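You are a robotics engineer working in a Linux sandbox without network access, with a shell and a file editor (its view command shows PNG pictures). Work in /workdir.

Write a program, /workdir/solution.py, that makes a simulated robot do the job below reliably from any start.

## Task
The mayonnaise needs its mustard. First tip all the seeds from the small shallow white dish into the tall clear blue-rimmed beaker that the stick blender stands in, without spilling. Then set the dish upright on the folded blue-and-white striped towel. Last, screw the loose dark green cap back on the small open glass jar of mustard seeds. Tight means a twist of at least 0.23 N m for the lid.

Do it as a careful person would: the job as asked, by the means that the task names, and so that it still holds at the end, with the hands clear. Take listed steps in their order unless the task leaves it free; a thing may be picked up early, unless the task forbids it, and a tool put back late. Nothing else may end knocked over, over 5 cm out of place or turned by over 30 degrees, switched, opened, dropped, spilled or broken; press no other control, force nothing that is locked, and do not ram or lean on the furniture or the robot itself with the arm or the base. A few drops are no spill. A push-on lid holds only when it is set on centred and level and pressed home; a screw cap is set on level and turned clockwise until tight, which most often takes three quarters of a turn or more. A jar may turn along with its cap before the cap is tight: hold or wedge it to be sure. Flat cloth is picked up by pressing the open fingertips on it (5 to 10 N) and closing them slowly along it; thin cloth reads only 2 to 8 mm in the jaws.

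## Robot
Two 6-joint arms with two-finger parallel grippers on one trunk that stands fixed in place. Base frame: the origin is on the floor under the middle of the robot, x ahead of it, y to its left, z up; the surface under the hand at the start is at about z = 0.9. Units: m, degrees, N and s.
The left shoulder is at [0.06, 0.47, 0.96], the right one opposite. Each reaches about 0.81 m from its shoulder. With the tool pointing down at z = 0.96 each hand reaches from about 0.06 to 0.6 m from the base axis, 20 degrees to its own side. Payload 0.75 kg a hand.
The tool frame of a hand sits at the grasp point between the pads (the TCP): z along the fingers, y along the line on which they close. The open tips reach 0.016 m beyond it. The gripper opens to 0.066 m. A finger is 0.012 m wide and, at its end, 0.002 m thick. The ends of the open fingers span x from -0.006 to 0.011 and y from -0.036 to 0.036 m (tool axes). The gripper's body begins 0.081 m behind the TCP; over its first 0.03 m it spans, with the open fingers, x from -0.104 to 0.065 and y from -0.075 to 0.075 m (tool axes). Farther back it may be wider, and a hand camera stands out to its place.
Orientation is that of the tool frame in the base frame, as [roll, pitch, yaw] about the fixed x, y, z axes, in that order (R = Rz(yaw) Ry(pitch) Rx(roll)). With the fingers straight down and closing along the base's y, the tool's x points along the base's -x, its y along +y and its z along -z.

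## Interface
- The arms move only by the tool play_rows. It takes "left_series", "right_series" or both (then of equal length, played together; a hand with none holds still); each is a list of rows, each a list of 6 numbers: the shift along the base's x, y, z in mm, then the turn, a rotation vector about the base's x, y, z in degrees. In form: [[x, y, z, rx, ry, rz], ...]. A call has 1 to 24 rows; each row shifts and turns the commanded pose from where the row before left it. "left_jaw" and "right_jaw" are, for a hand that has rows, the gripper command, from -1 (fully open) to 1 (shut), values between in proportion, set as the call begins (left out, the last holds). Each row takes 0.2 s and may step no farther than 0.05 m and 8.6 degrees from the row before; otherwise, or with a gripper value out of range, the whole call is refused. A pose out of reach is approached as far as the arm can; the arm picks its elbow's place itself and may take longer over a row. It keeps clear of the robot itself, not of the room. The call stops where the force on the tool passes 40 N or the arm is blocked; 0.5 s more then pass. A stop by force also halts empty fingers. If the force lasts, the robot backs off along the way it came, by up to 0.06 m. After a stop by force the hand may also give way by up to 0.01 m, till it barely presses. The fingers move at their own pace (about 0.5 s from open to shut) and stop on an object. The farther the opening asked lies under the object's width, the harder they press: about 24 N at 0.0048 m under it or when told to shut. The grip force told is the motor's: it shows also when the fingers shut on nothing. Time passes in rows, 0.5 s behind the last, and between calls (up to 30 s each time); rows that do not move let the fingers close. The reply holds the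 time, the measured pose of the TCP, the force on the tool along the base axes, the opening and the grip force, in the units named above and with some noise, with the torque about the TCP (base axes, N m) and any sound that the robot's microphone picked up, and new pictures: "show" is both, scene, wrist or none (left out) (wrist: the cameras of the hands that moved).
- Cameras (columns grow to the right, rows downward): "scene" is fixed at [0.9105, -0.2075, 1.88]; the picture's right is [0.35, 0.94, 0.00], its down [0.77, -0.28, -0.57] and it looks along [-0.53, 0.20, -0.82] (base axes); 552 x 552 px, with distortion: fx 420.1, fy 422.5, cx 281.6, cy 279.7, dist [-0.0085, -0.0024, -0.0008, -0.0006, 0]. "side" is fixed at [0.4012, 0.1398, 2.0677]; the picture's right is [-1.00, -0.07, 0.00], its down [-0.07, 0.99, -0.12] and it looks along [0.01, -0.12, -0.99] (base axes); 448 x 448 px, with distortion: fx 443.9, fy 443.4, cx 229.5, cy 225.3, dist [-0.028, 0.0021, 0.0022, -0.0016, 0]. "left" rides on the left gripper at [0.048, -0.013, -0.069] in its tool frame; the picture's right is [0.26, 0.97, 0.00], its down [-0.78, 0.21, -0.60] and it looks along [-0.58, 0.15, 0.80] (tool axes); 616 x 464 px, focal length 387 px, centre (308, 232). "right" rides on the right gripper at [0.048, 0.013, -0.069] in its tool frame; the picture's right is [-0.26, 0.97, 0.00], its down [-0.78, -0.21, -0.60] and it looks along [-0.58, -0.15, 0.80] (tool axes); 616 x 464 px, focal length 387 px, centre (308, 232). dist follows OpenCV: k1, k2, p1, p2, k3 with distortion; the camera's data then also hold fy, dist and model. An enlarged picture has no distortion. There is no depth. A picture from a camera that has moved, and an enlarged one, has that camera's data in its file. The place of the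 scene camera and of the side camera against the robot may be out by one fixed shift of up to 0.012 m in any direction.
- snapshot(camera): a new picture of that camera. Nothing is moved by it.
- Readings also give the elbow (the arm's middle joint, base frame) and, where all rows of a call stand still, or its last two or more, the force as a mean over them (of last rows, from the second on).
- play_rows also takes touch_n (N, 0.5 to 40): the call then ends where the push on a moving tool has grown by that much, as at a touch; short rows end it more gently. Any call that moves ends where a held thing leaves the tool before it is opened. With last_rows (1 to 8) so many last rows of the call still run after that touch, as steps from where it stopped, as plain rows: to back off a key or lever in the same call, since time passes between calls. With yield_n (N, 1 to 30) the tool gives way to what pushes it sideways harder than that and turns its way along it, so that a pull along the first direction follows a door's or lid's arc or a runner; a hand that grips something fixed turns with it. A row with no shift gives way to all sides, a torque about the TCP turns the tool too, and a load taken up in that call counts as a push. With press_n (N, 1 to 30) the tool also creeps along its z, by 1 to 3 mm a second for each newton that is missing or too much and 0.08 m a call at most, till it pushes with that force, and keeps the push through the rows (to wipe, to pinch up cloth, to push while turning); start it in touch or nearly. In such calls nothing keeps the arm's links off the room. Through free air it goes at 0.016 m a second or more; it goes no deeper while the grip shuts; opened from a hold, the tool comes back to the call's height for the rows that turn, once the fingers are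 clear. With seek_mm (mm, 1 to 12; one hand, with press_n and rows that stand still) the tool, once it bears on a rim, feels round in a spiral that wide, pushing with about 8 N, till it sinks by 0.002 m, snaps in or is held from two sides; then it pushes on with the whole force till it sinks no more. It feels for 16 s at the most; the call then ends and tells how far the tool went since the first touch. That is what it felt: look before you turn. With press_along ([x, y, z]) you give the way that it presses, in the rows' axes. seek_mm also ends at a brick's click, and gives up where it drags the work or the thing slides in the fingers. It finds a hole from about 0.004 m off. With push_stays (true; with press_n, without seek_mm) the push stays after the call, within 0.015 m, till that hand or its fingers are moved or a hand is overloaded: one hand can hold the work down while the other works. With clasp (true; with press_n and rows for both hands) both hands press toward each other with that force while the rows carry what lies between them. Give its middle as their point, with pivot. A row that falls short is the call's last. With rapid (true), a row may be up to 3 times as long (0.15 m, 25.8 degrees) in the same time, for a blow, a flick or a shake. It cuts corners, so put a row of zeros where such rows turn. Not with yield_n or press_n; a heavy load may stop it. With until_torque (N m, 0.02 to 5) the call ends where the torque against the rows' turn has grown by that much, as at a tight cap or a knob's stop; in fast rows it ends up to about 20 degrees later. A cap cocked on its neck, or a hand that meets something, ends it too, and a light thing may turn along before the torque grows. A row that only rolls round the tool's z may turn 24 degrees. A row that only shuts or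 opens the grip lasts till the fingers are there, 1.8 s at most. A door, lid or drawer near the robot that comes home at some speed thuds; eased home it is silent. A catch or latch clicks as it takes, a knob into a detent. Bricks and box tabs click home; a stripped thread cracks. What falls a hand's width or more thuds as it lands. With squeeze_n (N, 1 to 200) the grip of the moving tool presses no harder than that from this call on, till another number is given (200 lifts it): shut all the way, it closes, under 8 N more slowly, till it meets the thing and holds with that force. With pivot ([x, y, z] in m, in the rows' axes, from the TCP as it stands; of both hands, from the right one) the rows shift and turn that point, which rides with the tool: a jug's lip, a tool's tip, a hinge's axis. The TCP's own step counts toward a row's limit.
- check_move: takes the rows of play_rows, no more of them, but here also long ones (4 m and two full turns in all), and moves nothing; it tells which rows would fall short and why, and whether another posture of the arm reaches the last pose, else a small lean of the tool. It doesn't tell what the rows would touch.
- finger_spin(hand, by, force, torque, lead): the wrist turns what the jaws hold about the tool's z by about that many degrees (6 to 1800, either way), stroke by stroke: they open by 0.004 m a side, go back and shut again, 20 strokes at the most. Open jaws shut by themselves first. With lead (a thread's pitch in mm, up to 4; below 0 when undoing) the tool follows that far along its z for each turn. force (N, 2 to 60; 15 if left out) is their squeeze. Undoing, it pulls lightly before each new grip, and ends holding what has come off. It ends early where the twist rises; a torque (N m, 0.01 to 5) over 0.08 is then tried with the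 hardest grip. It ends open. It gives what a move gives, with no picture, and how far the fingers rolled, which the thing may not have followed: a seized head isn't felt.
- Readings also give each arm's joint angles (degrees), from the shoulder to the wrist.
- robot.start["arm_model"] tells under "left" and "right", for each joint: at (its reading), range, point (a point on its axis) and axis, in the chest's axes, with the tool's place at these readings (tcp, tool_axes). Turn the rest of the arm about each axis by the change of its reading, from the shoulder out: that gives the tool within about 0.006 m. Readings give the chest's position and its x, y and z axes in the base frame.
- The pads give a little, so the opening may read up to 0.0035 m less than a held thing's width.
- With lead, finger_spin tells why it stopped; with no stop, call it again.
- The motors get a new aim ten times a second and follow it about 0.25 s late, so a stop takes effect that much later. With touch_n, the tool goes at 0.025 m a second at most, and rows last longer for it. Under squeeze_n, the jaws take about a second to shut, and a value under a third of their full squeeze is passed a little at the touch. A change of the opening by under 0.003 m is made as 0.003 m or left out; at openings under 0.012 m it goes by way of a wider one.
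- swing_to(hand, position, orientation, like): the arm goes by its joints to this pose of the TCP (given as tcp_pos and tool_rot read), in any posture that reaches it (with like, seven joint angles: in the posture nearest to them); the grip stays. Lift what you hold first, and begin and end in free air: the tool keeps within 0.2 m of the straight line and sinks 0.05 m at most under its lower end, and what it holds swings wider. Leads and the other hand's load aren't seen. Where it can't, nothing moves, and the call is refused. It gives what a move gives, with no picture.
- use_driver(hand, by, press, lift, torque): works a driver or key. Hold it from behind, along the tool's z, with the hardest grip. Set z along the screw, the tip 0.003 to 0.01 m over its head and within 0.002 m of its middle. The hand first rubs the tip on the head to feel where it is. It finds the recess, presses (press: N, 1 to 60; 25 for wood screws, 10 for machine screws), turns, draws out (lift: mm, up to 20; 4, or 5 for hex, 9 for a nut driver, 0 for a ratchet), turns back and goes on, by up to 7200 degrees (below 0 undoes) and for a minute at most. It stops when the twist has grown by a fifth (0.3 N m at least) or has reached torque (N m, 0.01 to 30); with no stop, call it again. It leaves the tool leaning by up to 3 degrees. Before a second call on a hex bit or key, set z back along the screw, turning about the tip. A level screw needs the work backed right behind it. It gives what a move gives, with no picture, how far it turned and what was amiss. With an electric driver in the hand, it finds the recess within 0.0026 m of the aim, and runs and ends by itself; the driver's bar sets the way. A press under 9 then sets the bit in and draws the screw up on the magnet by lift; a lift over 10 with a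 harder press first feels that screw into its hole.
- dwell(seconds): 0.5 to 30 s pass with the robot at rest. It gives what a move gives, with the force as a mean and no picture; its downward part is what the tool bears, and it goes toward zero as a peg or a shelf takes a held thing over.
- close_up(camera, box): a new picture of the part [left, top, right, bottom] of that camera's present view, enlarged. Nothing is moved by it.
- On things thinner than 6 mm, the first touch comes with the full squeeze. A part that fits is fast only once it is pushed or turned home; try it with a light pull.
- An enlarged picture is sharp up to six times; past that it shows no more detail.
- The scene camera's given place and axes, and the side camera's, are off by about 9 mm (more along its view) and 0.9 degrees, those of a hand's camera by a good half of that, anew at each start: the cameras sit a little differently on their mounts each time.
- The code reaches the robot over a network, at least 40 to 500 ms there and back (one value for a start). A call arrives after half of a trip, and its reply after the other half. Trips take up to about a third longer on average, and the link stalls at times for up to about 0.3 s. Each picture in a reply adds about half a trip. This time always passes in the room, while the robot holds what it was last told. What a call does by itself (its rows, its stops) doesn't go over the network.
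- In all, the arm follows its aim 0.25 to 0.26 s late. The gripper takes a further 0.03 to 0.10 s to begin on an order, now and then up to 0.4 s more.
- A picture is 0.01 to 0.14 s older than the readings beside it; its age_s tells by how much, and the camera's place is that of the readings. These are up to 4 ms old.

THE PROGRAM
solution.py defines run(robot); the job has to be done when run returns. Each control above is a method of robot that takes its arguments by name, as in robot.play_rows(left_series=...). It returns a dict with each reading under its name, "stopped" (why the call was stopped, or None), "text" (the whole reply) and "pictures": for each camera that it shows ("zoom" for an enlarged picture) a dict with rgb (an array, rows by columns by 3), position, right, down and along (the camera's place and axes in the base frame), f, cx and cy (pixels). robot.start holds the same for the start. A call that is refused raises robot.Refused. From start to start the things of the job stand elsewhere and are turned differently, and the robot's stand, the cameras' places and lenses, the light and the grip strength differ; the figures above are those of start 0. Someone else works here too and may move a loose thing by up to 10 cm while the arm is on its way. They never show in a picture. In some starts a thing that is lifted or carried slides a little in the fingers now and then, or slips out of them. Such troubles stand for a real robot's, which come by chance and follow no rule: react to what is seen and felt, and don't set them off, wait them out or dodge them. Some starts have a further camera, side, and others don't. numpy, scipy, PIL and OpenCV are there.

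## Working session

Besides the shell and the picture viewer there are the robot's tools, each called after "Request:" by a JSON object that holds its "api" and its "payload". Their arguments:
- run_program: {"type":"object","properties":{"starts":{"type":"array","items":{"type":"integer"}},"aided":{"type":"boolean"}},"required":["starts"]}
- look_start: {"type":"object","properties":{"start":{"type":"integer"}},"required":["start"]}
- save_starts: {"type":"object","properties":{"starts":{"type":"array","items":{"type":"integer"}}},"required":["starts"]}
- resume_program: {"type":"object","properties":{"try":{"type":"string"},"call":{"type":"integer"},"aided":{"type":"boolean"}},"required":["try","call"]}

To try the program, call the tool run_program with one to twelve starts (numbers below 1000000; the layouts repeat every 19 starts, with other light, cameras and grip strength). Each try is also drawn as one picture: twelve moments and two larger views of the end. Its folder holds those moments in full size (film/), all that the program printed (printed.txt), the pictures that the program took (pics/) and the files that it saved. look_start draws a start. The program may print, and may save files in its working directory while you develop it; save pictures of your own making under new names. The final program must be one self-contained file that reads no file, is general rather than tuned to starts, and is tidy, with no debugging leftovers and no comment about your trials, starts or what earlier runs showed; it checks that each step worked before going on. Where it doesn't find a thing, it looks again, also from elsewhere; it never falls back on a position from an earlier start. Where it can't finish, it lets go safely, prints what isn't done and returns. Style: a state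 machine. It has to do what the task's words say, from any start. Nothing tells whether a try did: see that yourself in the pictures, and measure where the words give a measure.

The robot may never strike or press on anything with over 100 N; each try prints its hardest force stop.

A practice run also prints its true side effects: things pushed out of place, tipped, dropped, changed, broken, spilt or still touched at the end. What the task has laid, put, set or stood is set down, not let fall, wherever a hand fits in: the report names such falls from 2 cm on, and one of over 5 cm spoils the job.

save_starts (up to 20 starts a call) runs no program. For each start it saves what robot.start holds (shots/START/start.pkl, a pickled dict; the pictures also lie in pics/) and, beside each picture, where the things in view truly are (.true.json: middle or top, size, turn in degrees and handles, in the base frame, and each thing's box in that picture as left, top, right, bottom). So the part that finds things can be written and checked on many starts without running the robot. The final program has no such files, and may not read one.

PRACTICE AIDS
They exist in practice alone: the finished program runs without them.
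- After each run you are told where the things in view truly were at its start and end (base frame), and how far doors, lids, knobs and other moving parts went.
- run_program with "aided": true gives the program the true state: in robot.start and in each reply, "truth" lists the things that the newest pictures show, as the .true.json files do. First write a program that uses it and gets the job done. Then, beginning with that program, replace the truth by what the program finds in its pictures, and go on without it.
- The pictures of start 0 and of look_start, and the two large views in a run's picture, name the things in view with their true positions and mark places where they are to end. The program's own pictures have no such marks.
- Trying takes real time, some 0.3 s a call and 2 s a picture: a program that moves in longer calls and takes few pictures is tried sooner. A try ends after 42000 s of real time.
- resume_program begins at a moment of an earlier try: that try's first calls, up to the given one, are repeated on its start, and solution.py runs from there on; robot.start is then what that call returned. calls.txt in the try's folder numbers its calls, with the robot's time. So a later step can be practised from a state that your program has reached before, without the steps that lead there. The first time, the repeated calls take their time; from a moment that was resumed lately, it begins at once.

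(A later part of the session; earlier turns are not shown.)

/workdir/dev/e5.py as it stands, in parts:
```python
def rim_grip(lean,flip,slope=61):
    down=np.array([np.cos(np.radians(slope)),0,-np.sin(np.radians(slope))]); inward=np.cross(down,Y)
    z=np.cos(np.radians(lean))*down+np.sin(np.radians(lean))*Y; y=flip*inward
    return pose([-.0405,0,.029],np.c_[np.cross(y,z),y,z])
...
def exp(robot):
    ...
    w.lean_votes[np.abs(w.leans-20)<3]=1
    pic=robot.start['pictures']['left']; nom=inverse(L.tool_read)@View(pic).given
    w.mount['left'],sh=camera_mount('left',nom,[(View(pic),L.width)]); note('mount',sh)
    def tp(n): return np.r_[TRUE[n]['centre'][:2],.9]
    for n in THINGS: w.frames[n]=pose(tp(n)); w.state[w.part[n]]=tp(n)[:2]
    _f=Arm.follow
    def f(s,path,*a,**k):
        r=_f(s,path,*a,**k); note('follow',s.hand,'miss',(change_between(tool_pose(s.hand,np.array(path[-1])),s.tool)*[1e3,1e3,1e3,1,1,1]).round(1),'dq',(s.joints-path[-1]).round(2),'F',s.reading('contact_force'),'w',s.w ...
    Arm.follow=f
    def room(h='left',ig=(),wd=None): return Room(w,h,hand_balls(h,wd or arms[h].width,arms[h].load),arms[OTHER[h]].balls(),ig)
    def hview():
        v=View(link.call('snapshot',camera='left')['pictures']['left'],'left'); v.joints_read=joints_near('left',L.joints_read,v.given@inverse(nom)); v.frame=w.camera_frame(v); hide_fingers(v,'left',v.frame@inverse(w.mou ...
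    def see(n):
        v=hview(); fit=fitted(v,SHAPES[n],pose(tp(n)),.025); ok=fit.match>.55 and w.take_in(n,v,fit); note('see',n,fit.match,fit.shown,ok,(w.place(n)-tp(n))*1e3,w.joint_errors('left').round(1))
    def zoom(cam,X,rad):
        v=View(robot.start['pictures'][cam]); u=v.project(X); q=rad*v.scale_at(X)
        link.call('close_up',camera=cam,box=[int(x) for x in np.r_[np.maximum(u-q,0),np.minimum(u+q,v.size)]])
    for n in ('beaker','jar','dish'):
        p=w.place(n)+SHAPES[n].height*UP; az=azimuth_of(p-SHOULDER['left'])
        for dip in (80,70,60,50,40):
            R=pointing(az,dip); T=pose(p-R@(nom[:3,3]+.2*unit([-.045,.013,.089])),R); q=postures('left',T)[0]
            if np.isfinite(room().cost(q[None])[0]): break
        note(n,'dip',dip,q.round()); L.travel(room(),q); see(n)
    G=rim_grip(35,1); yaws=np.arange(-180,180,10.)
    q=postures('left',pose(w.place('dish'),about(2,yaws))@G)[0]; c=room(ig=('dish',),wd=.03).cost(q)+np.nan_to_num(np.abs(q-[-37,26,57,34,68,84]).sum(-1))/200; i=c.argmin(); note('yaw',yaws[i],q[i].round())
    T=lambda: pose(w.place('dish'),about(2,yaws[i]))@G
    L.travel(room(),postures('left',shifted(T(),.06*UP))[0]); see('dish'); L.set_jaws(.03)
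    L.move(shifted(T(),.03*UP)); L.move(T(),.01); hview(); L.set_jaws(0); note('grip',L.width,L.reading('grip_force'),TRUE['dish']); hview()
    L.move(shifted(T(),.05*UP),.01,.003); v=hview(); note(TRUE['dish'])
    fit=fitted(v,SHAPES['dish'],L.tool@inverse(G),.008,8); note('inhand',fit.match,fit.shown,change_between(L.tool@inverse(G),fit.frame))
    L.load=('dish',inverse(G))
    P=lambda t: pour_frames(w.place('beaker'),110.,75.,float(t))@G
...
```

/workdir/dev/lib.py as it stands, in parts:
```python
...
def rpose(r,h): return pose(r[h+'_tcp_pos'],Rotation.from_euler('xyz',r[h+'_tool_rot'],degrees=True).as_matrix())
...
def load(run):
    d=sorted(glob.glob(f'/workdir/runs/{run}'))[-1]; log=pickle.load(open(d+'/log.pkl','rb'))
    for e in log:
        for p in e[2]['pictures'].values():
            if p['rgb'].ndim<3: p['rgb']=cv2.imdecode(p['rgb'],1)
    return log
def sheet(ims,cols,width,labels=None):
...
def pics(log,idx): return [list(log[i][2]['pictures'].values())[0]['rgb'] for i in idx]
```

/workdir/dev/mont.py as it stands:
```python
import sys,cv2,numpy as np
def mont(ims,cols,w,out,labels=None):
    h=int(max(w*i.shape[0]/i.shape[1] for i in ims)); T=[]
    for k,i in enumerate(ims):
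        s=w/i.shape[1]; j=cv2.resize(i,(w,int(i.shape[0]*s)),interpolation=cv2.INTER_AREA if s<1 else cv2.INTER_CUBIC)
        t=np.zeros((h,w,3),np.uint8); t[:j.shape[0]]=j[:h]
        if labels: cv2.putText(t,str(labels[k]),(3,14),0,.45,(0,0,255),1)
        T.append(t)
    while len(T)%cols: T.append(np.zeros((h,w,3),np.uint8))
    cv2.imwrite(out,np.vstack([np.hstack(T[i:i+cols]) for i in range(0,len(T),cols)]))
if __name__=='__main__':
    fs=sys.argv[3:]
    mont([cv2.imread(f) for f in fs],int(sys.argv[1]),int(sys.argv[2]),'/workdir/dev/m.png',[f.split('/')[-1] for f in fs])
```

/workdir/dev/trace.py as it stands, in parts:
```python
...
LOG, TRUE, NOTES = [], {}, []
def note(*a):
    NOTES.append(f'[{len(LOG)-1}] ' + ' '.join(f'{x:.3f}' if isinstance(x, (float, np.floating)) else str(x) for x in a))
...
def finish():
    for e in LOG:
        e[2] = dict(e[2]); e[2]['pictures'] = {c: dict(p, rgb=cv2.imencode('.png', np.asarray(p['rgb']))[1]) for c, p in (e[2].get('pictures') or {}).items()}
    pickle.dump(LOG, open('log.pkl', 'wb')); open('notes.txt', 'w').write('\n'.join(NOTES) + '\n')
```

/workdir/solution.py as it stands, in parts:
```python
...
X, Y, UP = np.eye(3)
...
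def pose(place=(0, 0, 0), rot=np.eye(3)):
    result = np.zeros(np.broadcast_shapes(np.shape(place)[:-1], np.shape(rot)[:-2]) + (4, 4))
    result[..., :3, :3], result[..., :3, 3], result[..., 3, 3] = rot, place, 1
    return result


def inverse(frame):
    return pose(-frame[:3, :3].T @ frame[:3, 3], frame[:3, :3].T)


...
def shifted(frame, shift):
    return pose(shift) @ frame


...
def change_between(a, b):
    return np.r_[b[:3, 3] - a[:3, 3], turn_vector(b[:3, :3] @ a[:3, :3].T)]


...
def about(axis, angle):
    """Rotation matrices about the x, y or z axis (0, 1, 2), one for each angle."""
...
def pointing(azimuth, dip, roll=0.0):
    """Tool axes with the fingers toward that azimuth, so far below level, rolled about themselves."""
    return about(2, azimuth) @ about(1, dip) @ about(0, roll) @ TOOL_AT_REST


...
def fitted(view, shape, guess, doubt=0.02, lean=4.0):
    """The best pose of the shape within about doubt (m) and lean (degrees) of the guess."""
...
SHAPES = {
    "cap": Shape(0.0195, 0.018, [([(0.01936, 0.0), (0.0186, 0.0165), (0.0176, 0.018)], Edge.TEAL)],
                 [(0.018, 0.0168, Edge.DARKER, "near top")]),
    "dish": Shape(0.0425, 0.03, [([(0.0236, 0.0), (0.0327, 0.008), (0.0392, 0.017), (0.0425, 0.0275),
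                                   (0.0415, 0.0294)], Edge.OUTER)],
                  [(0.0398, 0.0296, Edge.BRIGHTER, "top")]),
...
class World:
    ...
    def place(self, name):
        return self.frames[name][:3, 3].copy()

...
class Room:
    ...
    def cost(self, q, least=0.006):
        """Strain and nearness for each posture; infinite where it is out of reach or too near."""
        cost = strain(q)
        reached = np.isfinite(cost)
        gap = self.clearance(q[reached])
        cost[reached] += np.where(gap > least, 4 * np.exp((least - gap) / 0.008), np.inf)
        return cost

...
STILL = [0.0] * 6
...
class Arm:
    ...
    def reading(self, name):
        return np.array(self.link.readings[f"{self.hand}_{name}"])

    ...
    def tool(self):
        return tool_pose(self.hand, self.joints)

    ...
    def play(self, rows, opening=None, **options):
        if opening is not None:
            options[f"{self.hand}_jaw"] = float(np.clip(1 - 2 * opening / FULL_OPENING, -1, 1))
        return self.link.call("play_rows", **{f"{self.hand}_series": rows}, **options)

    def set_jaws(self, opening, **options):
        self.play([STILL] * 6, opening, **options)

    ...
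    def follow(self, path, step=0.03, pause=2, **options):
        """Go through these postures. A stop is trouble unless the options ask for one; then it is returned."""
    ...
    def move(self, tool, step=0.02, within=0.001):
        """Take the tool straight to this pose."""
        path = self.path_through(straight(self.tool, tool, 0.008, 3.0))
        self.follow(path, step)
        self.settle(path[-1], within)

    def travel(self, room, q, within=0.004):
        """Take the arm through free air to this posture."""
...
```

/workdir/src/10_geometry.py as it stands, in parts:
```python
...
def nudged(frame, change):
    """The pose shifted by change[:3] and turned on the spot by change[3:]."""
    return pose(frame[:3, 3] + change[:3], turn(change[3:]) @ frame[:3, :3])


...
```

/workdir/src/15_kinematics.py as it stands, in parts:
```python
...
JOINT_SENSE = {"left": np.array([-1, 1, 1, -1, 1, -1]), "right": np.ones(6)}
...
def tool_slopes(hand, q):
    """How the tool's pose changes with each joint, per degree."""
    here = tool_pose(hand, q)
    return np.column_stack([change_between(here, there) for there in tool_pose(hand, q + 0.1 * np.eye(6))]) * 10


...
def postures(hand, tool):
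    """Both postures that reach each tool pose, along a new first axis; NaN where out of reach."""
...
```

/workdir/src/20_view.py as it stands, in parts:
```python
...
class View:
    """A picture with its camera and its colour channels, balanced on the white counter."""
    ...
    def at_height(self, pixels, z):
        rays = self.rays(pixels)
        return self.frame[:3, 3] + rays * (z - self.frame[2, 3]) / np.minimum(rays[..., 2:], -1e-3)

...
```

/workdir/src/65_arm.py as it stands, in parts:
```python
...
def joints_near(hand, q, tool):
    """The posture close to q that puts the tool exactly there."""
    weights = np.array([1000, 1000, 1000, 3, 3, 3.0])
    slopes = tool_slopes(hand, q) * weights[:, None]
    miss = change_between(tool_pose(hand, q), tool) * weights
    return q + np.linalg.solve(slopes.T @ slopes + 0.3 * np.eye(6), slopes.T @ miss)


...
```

View /workdir/dev/m.png

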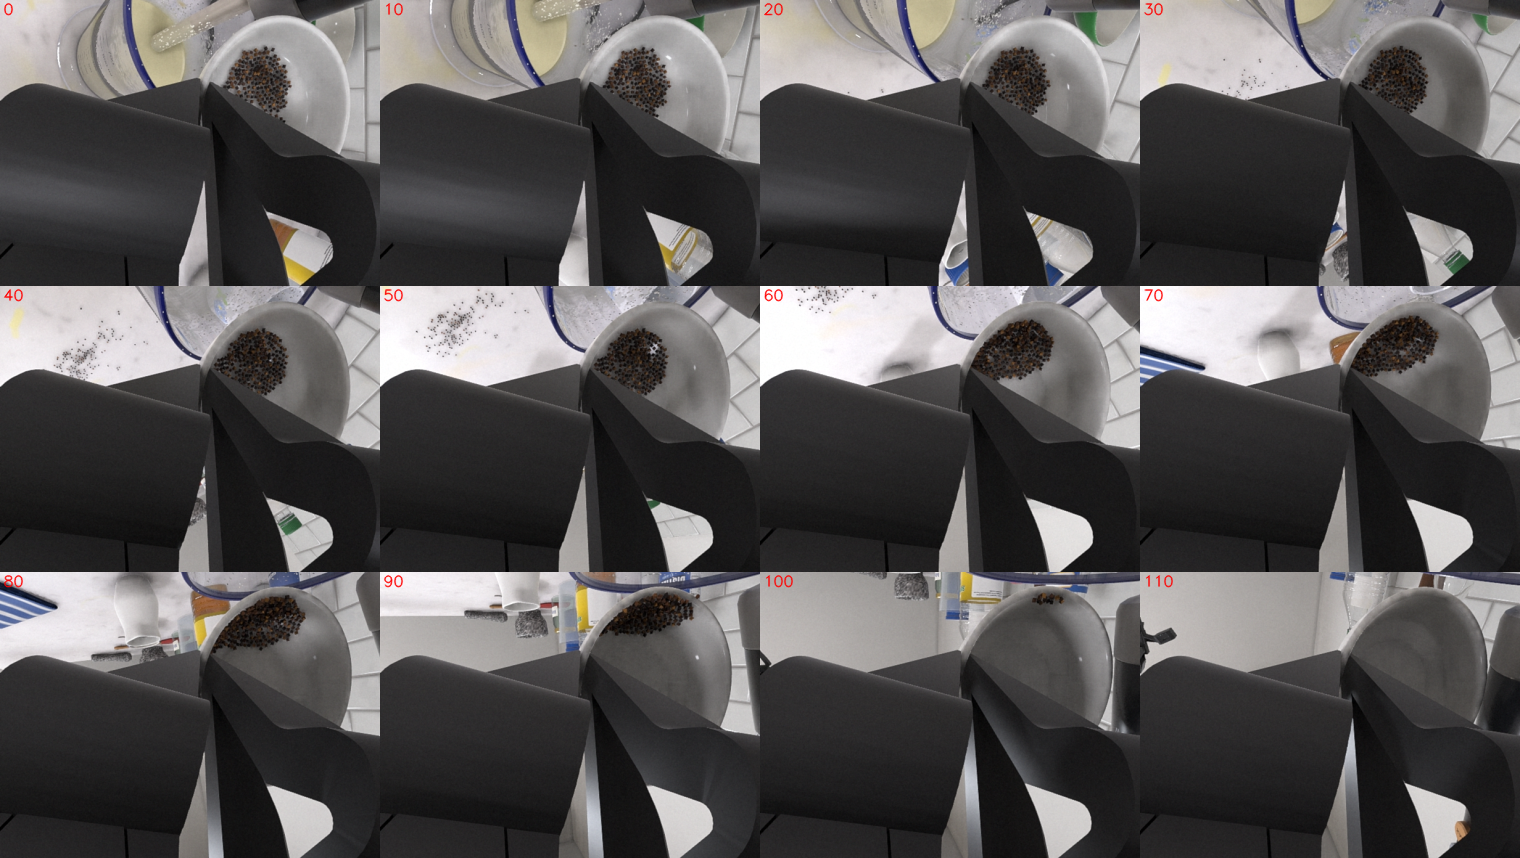

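```bash
cd /workdir && sed -e "s/'name': 'dish of mustard seeds', //; s/  */ /g; s/'size[^]]*\], //" runs/007_start2/notes.txt | cut -c1-150 | tail -28
cat > dev/t25.py <<'E'
exec(open('/workdir/dev/lib.py').read())
log=load('007_start2'); h='left'
class L: pass
def rq(r,h):
    return joints_near(h,np.delete(np.array(r[h+'_joint angles']),2)*JOINT_SENSE[h],rpose(r,h))
cmd=rpose(log[0][2],h); D=[]; qp=rq(log[0][2],h)
for i,(c,k,r,x) in enumerate(log):
    if c=='play_rows' and h+'_series' in k:
        for row in k[h+'_series']: cmd=nudged(cmd,np.array(row)*[.001,.001,.001,1,1,1])
        q=rq(r,h); P=postures(h,cmd); qc=P[np.abs(P-q).max(1).argmin()]
        if h+'_mean force' in r and not np.any(k[h+'_series'][-1]):
            J=tool_slopes(h,q); J[:3]*=57.3
            tau=J.T@np.r_[r[h+'_mean force'],r[h+'_moment']]
            D.append(np.r_[i,q,qc-q,tau,q-qp])
        qp=q
D=np.array(D); im=np.full((500,1500,3),255,np.uint8)
for j in range(6):
    lag,tau,mv=D[:,7+j],D[:,13+j],D[:,19+j]
    A=np.c_[tau,np.ones(len(D))]; co=np.linalg.lstsq(A,lag,rcond=None)[0]
    print(j,'lag=',co,'res',np.std(A@co-lag).round(3),'| lag+',np.percentile(lag[mv>.1],[10,50,90]).round(2),'lag-',np.percentile(lag[mv<-.1],[10,50,90]).round(2),'tau+',np.percentile(tau[mv>.1],[10,50,90]).round(2),'tau-',np.percentile(tau[mv<-.1],[10,50,90]).round(2))
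idx=[i for i,e in enumerate(log) if e[0]=='close_up' and e[3].get('tilt') in (0,90,100,110,120)]
sheet([log[0][2]['pictures']['scene']['rgb']]+pics(log,idx),3,480)
E
python dev/t25.py
```

```text
[96] follow left miss [-1. 1.3 -1.3 0.5 0.1 -0.3] dq [-0.02 -0.23 0.55 -0.09 -0.02 0.36] F [-1.3 3.7 1.9] w 0.003
[97] follow left miss [ 1.3 -0.8 1.5 -0.3 -0.4 0.3] dq [-0.03 0.21 -0.47 0.46 0.1 -0.45] F [-0.2 1.3 3.2] w 0.003
[98] follow left miss [-0.3 -1.1 -0.6 -0.1 0. 0. ] dq [-0.05 0.22 -0.27 -0.03 -0. -0.1 ] F [ 5.1 -13.5 0.5] w 0.003
[99] follow left miss [-0.2 0.7 -4.8 0.4 0.3 -0.2] dq [ 0.07 0.15 0.46 -0.15 -0.27 0.12] F [ 5.6 -17.3 0.1] w 0.003
[100] 0.010 {'centre': [0.419, -0.134, 0.943], 'yaw': -138.0, 'tilt': 14, 'foot_top_z': [0.917, 0.968]}
[101] follow left miss [ 0.5 0.5 0.3 -0.1 0. 0.2] dq [ 0.05 -0.07 0.07 0.02 -0. -0.2 ] F [ 1.7 -4.5 3.3] w 0.003
[102] 0.004 {'centre': [0.42, -0.134, 0.942], 'yaw': -137.0, 'tilt': 15, 'foot_top_z': [0.917, 0.968]}
[103] follow left miss [-0.1 0.1 3.6 -0. -0.1 0. ] dq [-0.04 -0.21 -0.24 -0.02 0.32 0.22] F [ 1.2 -3.9 5. ] w 0.003
[104] follow left miss [-0.3 -0.4 0.3 -0. -0.2 -0.3] dq [-0.03 -0.11 0.22 0.13 -0.3 0.04] F [ 0.4 -4.2 4.5] w 0.003
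[105] 0 {'centre': [0.419, -0.135, 0.938], 'yaw': -138.0, 'tilt': 15, 'foot_top_z': [0.912, 0.964]}
[106] follow left miss [-0.5 -0.7 1.7 -0.3 -0. -0.3] dq [ 0. -0.26 0.22 -0.13 -0.39 0.17] F [ 0.4 -4.2 5.8] w 0.003
[107] follow left miss [ 0.9 0.7 1.6 -0. -0.1 0.4] dq [ 0. 0.04 -0.33 0.23 0.46 -0.29] F [-6.1 15.3 -1. ] w 0.003
[108] follow left miss [ 0.5 -0.2 1.2 -0.1 0.1 0. ] dq [ 0.09 0.02 -0.31 -0.35 0.14 0.31] F [ 3.2 -9.8 2. ] w 0.003
[109] follow left miss [ 1. 0.4 -0.2 -0.4 -0.4 -0.1] dq [ 0.06 -0.3 0.85 0.71 -0.88 -0.72] F [ 7.7 -19.8 3.4] w 0.003
[110] follow left miss [-1. 0.2 1.1 0.2 0.4 0.3] dq [-0.07 0.13 -0.65 -0.54 0.87 0.3 ] F [-8.1 24.2 -0.5] w 0.003
[111] follow left miss [-0.7 -1.6 0.4 -0.1 0. -0.2] dq [-0.09 0.19 -0.43 -0.18 0.06 0.18] F [ 5.6 -17.6 3.4] w 0.003
[112] -0.003 {'centre': [0.418, -0.136, 0.937], 'yaw': -139.0, 'tilt': 14, 'foot_top_z': [0.911, 0.963]}
[115] follow left miss [ 0.5 -0.7 -11. 0.9 0.4 -0. ] dq [ 0.03 1.18 -0.44 -0.17 0.23 0.25] F [-0.2 0. -7.2] w 0.030
[116] follow left miss [ 1.5 0.4 -1.9 0.4 -0.2 0.1] dq [ 0.06 0.36 -0.29 0.27 0.18 0.06] F [ 12.3 -29.2 1.6] w 0.030
[117] {'centre': [0.42, -0.14, 0.932], 'yaw': -138.0, 'tilt': 0, 'foot_top_z': [0.917, 0.947]}
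[119] follow left miss [-8. 1.7 4.9 1. -2.4 1.6] dq [-0.44 -2.63 1.21 1.05 -0.96 -1.75] F [11.1 -1.7 7.3] w 0.030
[120] follow left miss [ 0.5 0.6 0.1 0.1 -0.1 0.2] dq [ 0.05 0.05 -0.07 0.12 -0.08 -0.09] F [ -8.2 -1.1 -10.3] w 0.030
[120] right [ 62. 10. 128. 0. -37. -0.]
[121] follow right miss [-3.6 0.4 -5.5 -0.3 0.1 0.2] dq [ 0.47 0.53 0.45 0.37 -0.67 -0.25] F [0.9 3.7 8.5] w 0.066
[122] follow right miss [ 0.5 -0.1 -5. -0.5 0.4 -0.1] dq [-0.07 0.52 0.02 -0.03 0.06 0.19] F [-2.2 -1.5 -9.6] w 0.066
[123] follow right miss [ 0.9 -0.2 -0.7 -0.2 -0. -0.1] dq [-0.1 0.05 -0.08 -0.01 0.23 -0.14] F [ 1.1 -0.4 -10. ] w 0.066
[125] follow right miss [-3.2 -2.4 5. -0.4 -0.9 -0.7] dq [-0.25 -0.82 -0.32 -0.42 0.25 0.31] F [ 2.2 1.2 -8.6] w 0.066
[126] follow right miss [-0.4 -0.1 0.8 -0.1 -0.3 0.1] dq [ 0.05 -0.21 0.02 -0.1 -0.11 -0.08] F [ 0.2 -1.1 6.3] w 0.066
0 lag= [-0.0469 -0.085 ] res 0.19 | lag+ [-0.04  0.02  0.34] lag- [-0.39 -0.24 -0.07] tau+ [-2.03 -0.47  0.21] tau- [-0.64  0.28  1.61]
1 lag= [-0.2078 -1.2648] res 0.907 | lag+ [-0.76 -0.41  0.27] lag- [-2.81 -2.47 -1.13] tau+ [-2.54 -0.54  1.84] tau- [-2.04  0.18  4.45]
2 lag= [-0.1002  0.3504] res 0.548 | lag+ [0.07 0.63 1.22] lag- [-0.29 -0.06  0.6 ] tau+ [-5.2  -2.82 -1.44] tau- [0.68 3.24 5.26]
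3 lag= [0.1085 1.402 ] res 1.245 | lag+ [0.18 1.61 3.56] lag- [-0.06  0.91  2.85] tau+ [-0.47  0.17  0.66] tau- [-0.62 -0.21  0.32]
4 lag= [ 0.0563 -0.6101] res 0.424 | lag+ [-0.8  -0.53 -0.04] lag- [-1.25 -0.87 -0.3 ] tau+ [-1.67  0.37  2.39] tau- [-4.11 -1.17  1.94]
5 lag= [ 6.8349 -1.3541] res 1.267 | lag+ [-3.01 -0.87  0.15] lag- [-3.58 -1.59 -0.17] tau+ [-0.04  0.02  0.06] tau- [-0.05 -0.02  0.03]
```

View /workdir/dev/m.png

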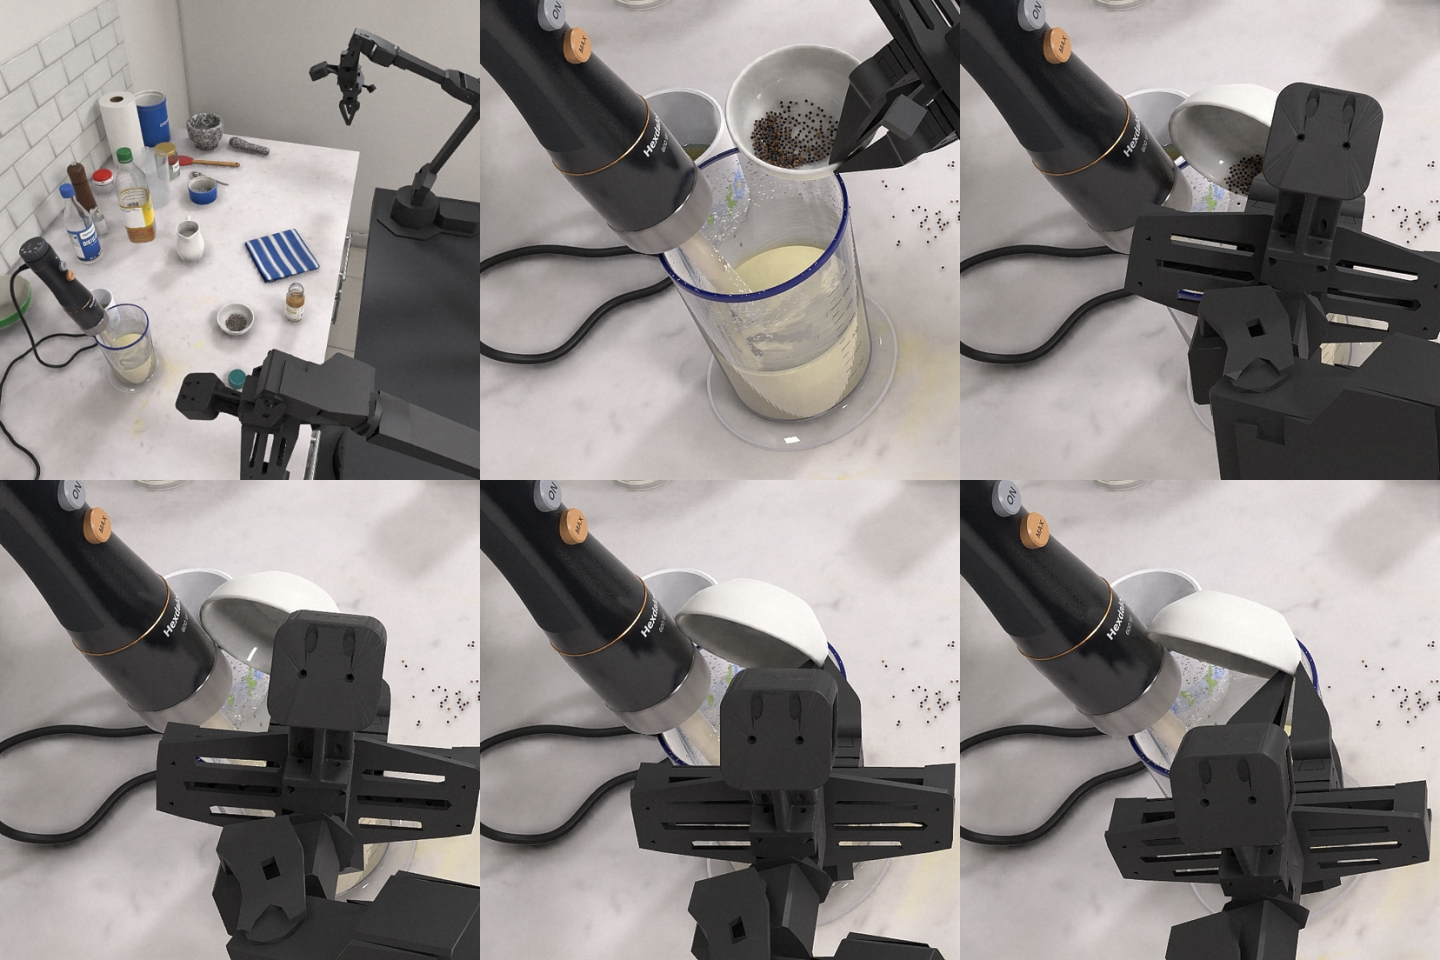

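```bash
cd /workdir && cat > dev/t26.py <<'E'
exec(open('/workdir/dev/lib.py').read())
log=load('007_start2'); idx=[3,8,11,23,25,28]
sheet(pics(log,idx),3,500,idx)
i=[i for i,e in enumerate(log) if e[0]=='close_up'][0]; v=View(log[i][2]['pictures']['zoom']); print(v.at_height(np.array([455,213])*v.size/480,.9))
E
python dev/t26.py
```

```text
[0.5983 0.1302 0.9   ]
```

View /workdir/dev/m.png

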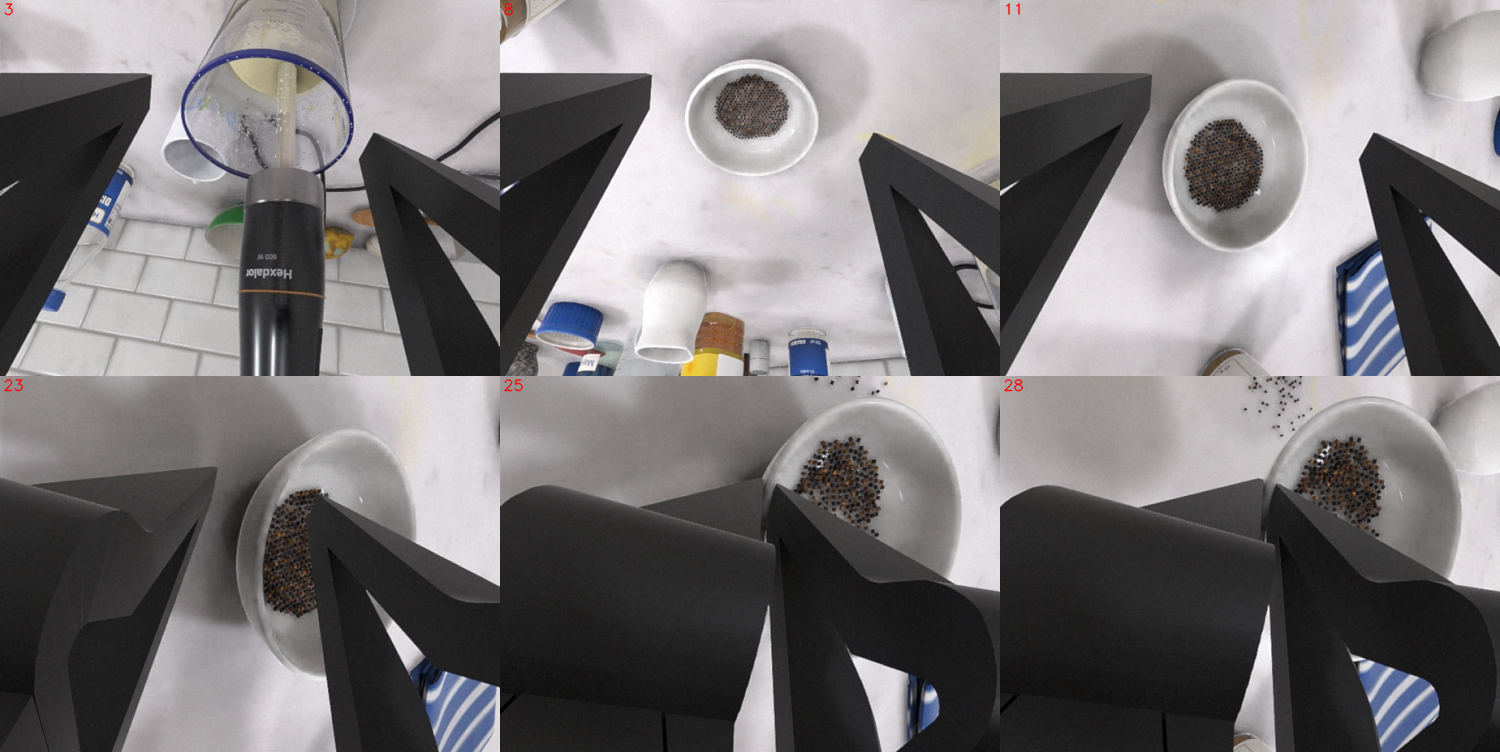

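```bash
cd /workdir
cat >> dev/t25.py <<'E'
for d in D[:44]: print(int(d[0]),d[1:7].round().astype(int)[1:5],'lag',d[7:13].round(2),'tau',d[13:16].round(1),'mv',d[19:25].round(1)[[0,1,2,4]])
E
python dev/t25.py | tail -44 | sed 's/  */ /g'
```

```text
1 [31 33 1 97] lag [-0.07 0.82 -2.26 -0.12 0.94 0.03] tau [0.4 2.7 5.3] mv [-20.1 50.1 -58.2 -11.8]
2 [ 32 29 0 100] lag [ 0.19 -0.28 -0.2 -0.17 0.05 0.06] tau [-0.2 -0.3 0.6] mv [ 0.1 1.2 -3.9 2.5]
4 [10 71 3 90] lag [-0.06 -1.69 -0.3 0.02 0.28 0.16] tau [ 0.2 -0.7 -5.3] mv [-39.3 -21.8 42.1 -10. ]
5 [10 70 3 91] lag [ 0.15 -0.85 -0.82 -0.33 0.47 0.31] tau [0.5 2.5 3.4] mv [-0.2 0. -1.2 1. ]
7 [16 74 4 79] lag [ 0.18 0.43 -0.55 0.01 0.36 -0.04] tau [-0.3 -2.4 -2. ] mv [ 15.3 6.1 4.6 -11.1]
9 [ 9 104 30 30] lag [-0.38 -2.01 0.92 3.56 -1.25 -3.35] tau [-0.8 1.1 -3.7] mv [ -0.8 -7.4 29.4 -49.9]
10 [ 8 105 34 28] lag [-0.5 -2.02 0.78 3.6 -1. -3.61] tau [-0.4 1. -3.8] mv [-0.2 -1. 1.6 -1.9]
12 [ 8 105 34 28] lag [-0.19 -1.93 0.72 3.15 -1.06 -3.25] tau [-0.7 1.5 -2.7] mv [-0.3 -0.1 0.1 0.1]
13 [ 10 108 39 24] lag [ 0.11 0.16 0.65 3.54 -1.05 -3.56] tau [-0.5 -2.8 -2.6] mv [ 0.2 1.9 2.7 -4.2]
14 [ 11 108 40 23] lag [-0.02 0.11 -0.12 3.45 -0.67 -3.35] tau [ 0. -0.4 2.9] mv [ 0.2 0.7 -0.1 -0.4]
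15 [ 10 108 40 24] lag [-0.4 -1.3 0.19 3. -0.19 -3.15] tau [ 0.3 1. -1. ] mv [-0. -0.1 0.1 0.4]
16 [ 10 108 40 24] lag [-0.22 -1.32 0.08 3.04 -0.64 -3.25] tau [0.9 2.6 3. ] mv [-0.3 0. -0.3 0.5]
17 [ 10 108 40 23] lag [-0.01 -1.29 0.5 2.79 -0.69 -2.81] tau [-1.4 0.5 -2.7] mv [ 0.2 -0. 0.6 -0.9]
18 [ 10 108 39 24] lag [-0.27 -0.7 -0.09 2.93 -0.5 -2.94] tau [1. 1.6 3.5] mv [-0. 0. -0.6 0.7]
19 [ 13 111 48 19] lag [-0.26 0.12 0.38 3.92 -0.29 -4.07] tau [-0.4 -2.7 -2.5] mv [-0. 2.9 2.9 -5. ]
20 [ 14 110 48 20] lag [-0.27 0.01 -0.1 4.11 -0.45 -4.2 ] tau [ 1.6 -0.5 3.2] mv [ 0. 0.1 -0.6 1.3]
21 [ 14 110 49 19] lag [-0.16 -1.53 0.63 3.53 -0.84 -3.58] tau [-0.2 0.5 -3. ] mv [-0.1 -0. 0.4 -0.7]
22 [ 13 110 47 19] lag [-0.01 -1.58 -0.08 4.46 -0.31 -4.61] tau [-0.1 3.4 2.9] mv [ 0.2 -0. -0.2 -0. ]
24 [ 13 110 47 20] lag [-0.05 -1.5 0.11 4.6 -0.53 -4.81] tau [0.1 0.4 0.1] mv [ 0. -0.1 -0.2 0.2]
26 [ 9 106 38 27] lag [-0.19 -2.15 -0.29 1.97 -0.46 -2. ] tau [0.7 4.5 2.8] mv [-0.2 -3.9 -3.6 6.8]
27 [ 9 106 34 27] lag [-0.02 -2.24 0.01 2.79 -0.73 -2.89] tau [-0.5 4.8 3.4] mv [ 0.2 -0.6 -0.7 0.3]
29 [ 0 92 23 48] lag [-0.4 -2.21 0.06 1.77 -0.89 -1.54] tau [0.1 4.5 3.3] mv [ -0.2 -9.1 -13.5 21. ]
30 [25 58 41 72] lag [-0.1 -0.41 0.17 1.6 -0.37 -1.36] tau [2.3 1.8 5.3] mv [ 9.2 25. -34.5 24.3]
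31 [25 58 41 72] lag [-0.1 -0.21 0.46 1.19 -0.18 -0.8 ] tau [-0.5 -1.9 -1.7] mv [0. 0.2 0.6 0.3]
32 [25 58 41 73] lag [-0.09 -0.32 -0.23 1.11 -0.2 -0.91] tau [2.6 1.9 5.6] mv [ 0. 0.3 -0.6 0.2]
35 [24 58 31 70] lag [-0.06 -2.58 0.34 0.91 -0.38 -0.88] tau [-3.1 0.1 -5.2] mv [ 3. -0.9 0.4 -2.5]
36 [24 57 31 71] lag [-0.01 -2.73 0.36 1.03 -0.8 -0.97] tau [-1.1 3.5 0.5] mv [-0. -0.7 -1. 1.2]
37 [23 58 31 70] lag [-0.03 -2.78 0.99 1.13 -0.88 -1.11] tau [-2.8 -0.2 -5.2] mv [ 0.1 -0.1 1. -1.3]
40 [22 59 20 68] lag [-0.03 -2.8 0.63 0.99 -0.76 -0.86] tau [-1.9 0.2 -4.6] mv [ 3.4 -1.6 1.2 -2.3]
41 [22 59 20 68] lag [-0.07 -2.64 -0.03 1.1 -0.63 -0.89] tau [-0.8 3.5 0.7] mv [ 0.1 -0.2 -0.5 0.4]
42 [22 59 20 68] lag [-0.31 -1.03 0.89 0.76 -1.06 -0.74] tau [-0.1 -2. -2.6] mv [-0. -0. 0. -0.4]
43 [22 59 20 68] lag [-0.3 -0.94 0.65 0.88 -0.62 -0.53] tau [ 0.3 -0.7 -1.2] mv [-0. 0.1 0.4 -0.2]
46 [21 61 9 65] lag [ 0.05 -2.81 0.81 0.76 -1.08 -0.57] tau [-1.3 -0.6 -5.8] mv [ 3.6 -0.9 1.5 -2.4]
47 [21 61 9 65] lag [ 0.06 -2.98 0.91 0.66 -1.2 -0.6 ] tau [-0.9 0.6 -4. ] mv [ 0.1 -0.3 0.1 -0.1]
50 [19 64 -2 62] lag [ 0.01 -2.79 0.7 0.62 -1.13 -0.29] tau [-0.3 0.4 -4.2] mv [ 4. -1.5 2.9 -2.9]
53 [ 18 67 -14 60] lag [-0.01 -2.47 0. 0.54 -0.61 -0.49] tau [ 0.4 0.1 -5.3] mv [ 3.9 -0.8 3.1 -2.4]
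56 [ 18 68 -27 60] lag [ 0.07 -0.77 0.53 0.2 -0.83 -0.31] tau [-0.2 -2.2 -2.5] mv [ 3.7 -0.1 1.4 -0.2]
57 [ 18 69 -27 59] lag [-0. -0.63 0.51 0.31 -0.87 -0.16] tau [-0.3 -2.1 -2.4] mv [ 0.2 0.1 0.5 -0.2]
60 [ 18 71 -39 60] lag [ 0.06 -0.33 0.44 -0.12 -0.63 0.15] tau [-0.6 -2.1 -1.6] mv [3.4 0.1 2.8 0.2]
61 [ 19 71 -40 59] lag [-0.05 -0.46 -0.16 0.23 -0.75 -0.1 ] tau [-1.5 -0. 2.4] mv [ 0.2 0.4 -0.3 -0.6]
62 [ 19 72 -40 59] lag [-0.39 -1.96 0.25 0.63 -0.31 -0.63] tau [ 2.1 0.1 -3.3] mv [-0. -0.1 0.6 0.4]
63 [ 19 71 -39 60] lag [-0.29 -2.03 -0.19 0.23 -0.67 -0.21] tau [-0.1 3.6 3.8] mv [-0.2 -0. -0.8 0.3]
66 [ 19 74 -51 61] lag [ 0.14 -0.52 0.42 -0.16 -0.72 0.2 ] tau [-0.8 -1.5 -0.3] mv [3. 0.6 3.2 0.8]
67 [ 20 74 -52 60] lag [ 0.01 -0.55 -0.26 0.13 -0.73 -0.13] tau [-2.2 0.4 3.2] mv [ 0.3 0.1 -0.3 -0.5]
```

```bash
cd /workdir && python - <<'E'
s=open('dev/e5.py').read()
head=s[:s.index("    G=rim_grip(35,1)")].replace("    Arm.follow=f\n","").replace("for n in ('beaker','jar','dish')","for n in ('jar','dish')")
body='''    which=int(round(tp('dish')[0]*1000)); mode={485:0,455:1,464:2,478:3}[which]
    slope=74
    G=rim_grip(35,1,slope); yaws=np.arange(-180,180,10.)
    q=postures('left',pose(w.place('dish'),about(2,yaws))@G)[0]; c=room(ig=('dish',),wd=.03).cost(q)+np.nan_to_num(np.abs(q-[-37,26,57,34,68,84]).sum(-1))/200; i=c.argmin(); note('yaw',yaws[i],q[i].round())
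    def st(t): d=TRUE['dish']; note(t,'clock',link.readings['clock'],'w',L.width*1e3,'F',L.reading('grip_force'),d['centre'],d['yaw'],d.get('tilt'))
    for k in range(3):
        T=lambda: pose(w.place('dish')+[.001,.004,-.002][k]*UP,about(2,yaws[i]+10*k))@G
        L.travel(room(),postures('left',shifted(T(),.06*UP))[0]); L.set_jaws(.066,squeeze_n=200); see('dish'); L.set_jaws(.024)
        L.move(shifted(T(),.03*UP)); L.move(T(),.01); hview(); st('before')
        if mode==0:
            for sq in (2,5,10,200): L.play([STILL],0,squeeze_n=sq,show='wrist'); st(f'sq{sq}')
        if mode==1:
            for sq in (1,1,1,3,6,12,200): L.play([STILL],0,squeeze_n=sq,show='wrist'); st(f'sq{sq}')
        if mode==2:
            for o in (.0156,.0125,.0094,.0063,.0032,0): L.play([STILL],o,squeeze_n=2,show='wrist'); st(f'o{o}')
            for sq in (7,200): L.play([STILL],0,squeeze_n=sq,show='wrist'); st(f'sq{sq}')
        if mode==3:
            for o in (.0172,.0141,.011,.0079,.0048,.0017,0): L.play([STILL],o,show='wrist'); st(f'o{o}')
        L.move(shifted(T(),.02*UP),.01,.003); v=hview(); LOG[-1][3]['after']=1; st('lifted')
        fit=fitted(v,SHAPES['dish'],L.tool@inverse(G),.008,8); e=change_between(np.eye(4),G@inverse(L.tool)@fit.frame); note('inhand',fit.match,fit.shown,(e*[1e3,1e3,1e3,1,1,1]).round(1))
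        L.move(T(),.008); L.set_jaws(.024,squeeze_n=2); hview(); st('released'); L.move(shifted(T(),.05*UP),.02,.004)
    rng=np.random.default_rng(1)
    for p,dip in (([.42,.2,1.03],90),([.45,.1,1.05],50)):
        q0=postures('left',pose(p,pointing(-40.,float(dip))))[0]; L.travel(room(),q0)
        for k in range(16):
            mv=rng.uniform(.08,.5,6)*rng.choice([-1,1],6); tr=L.trailing.copy(); qa=L.joints
            L.follow([qa+mv],.01,pause=3); qb=L.joints; L.play([STILL]*6); LOG[-1][3]['mv']=np.array([mv,L.trailing-tr,qb-qa,L.joints-qa])
def run(robot):
    try: exp(robot)
    except Exception: note(traceback.format_exc())
    finish()
'''
open('dev/e6.py','w').write(head+body)
E
cat src/*.py dev/trace.py dev/e6.py > solution.py && python -c "import solution"
```

```text
(no output)
```

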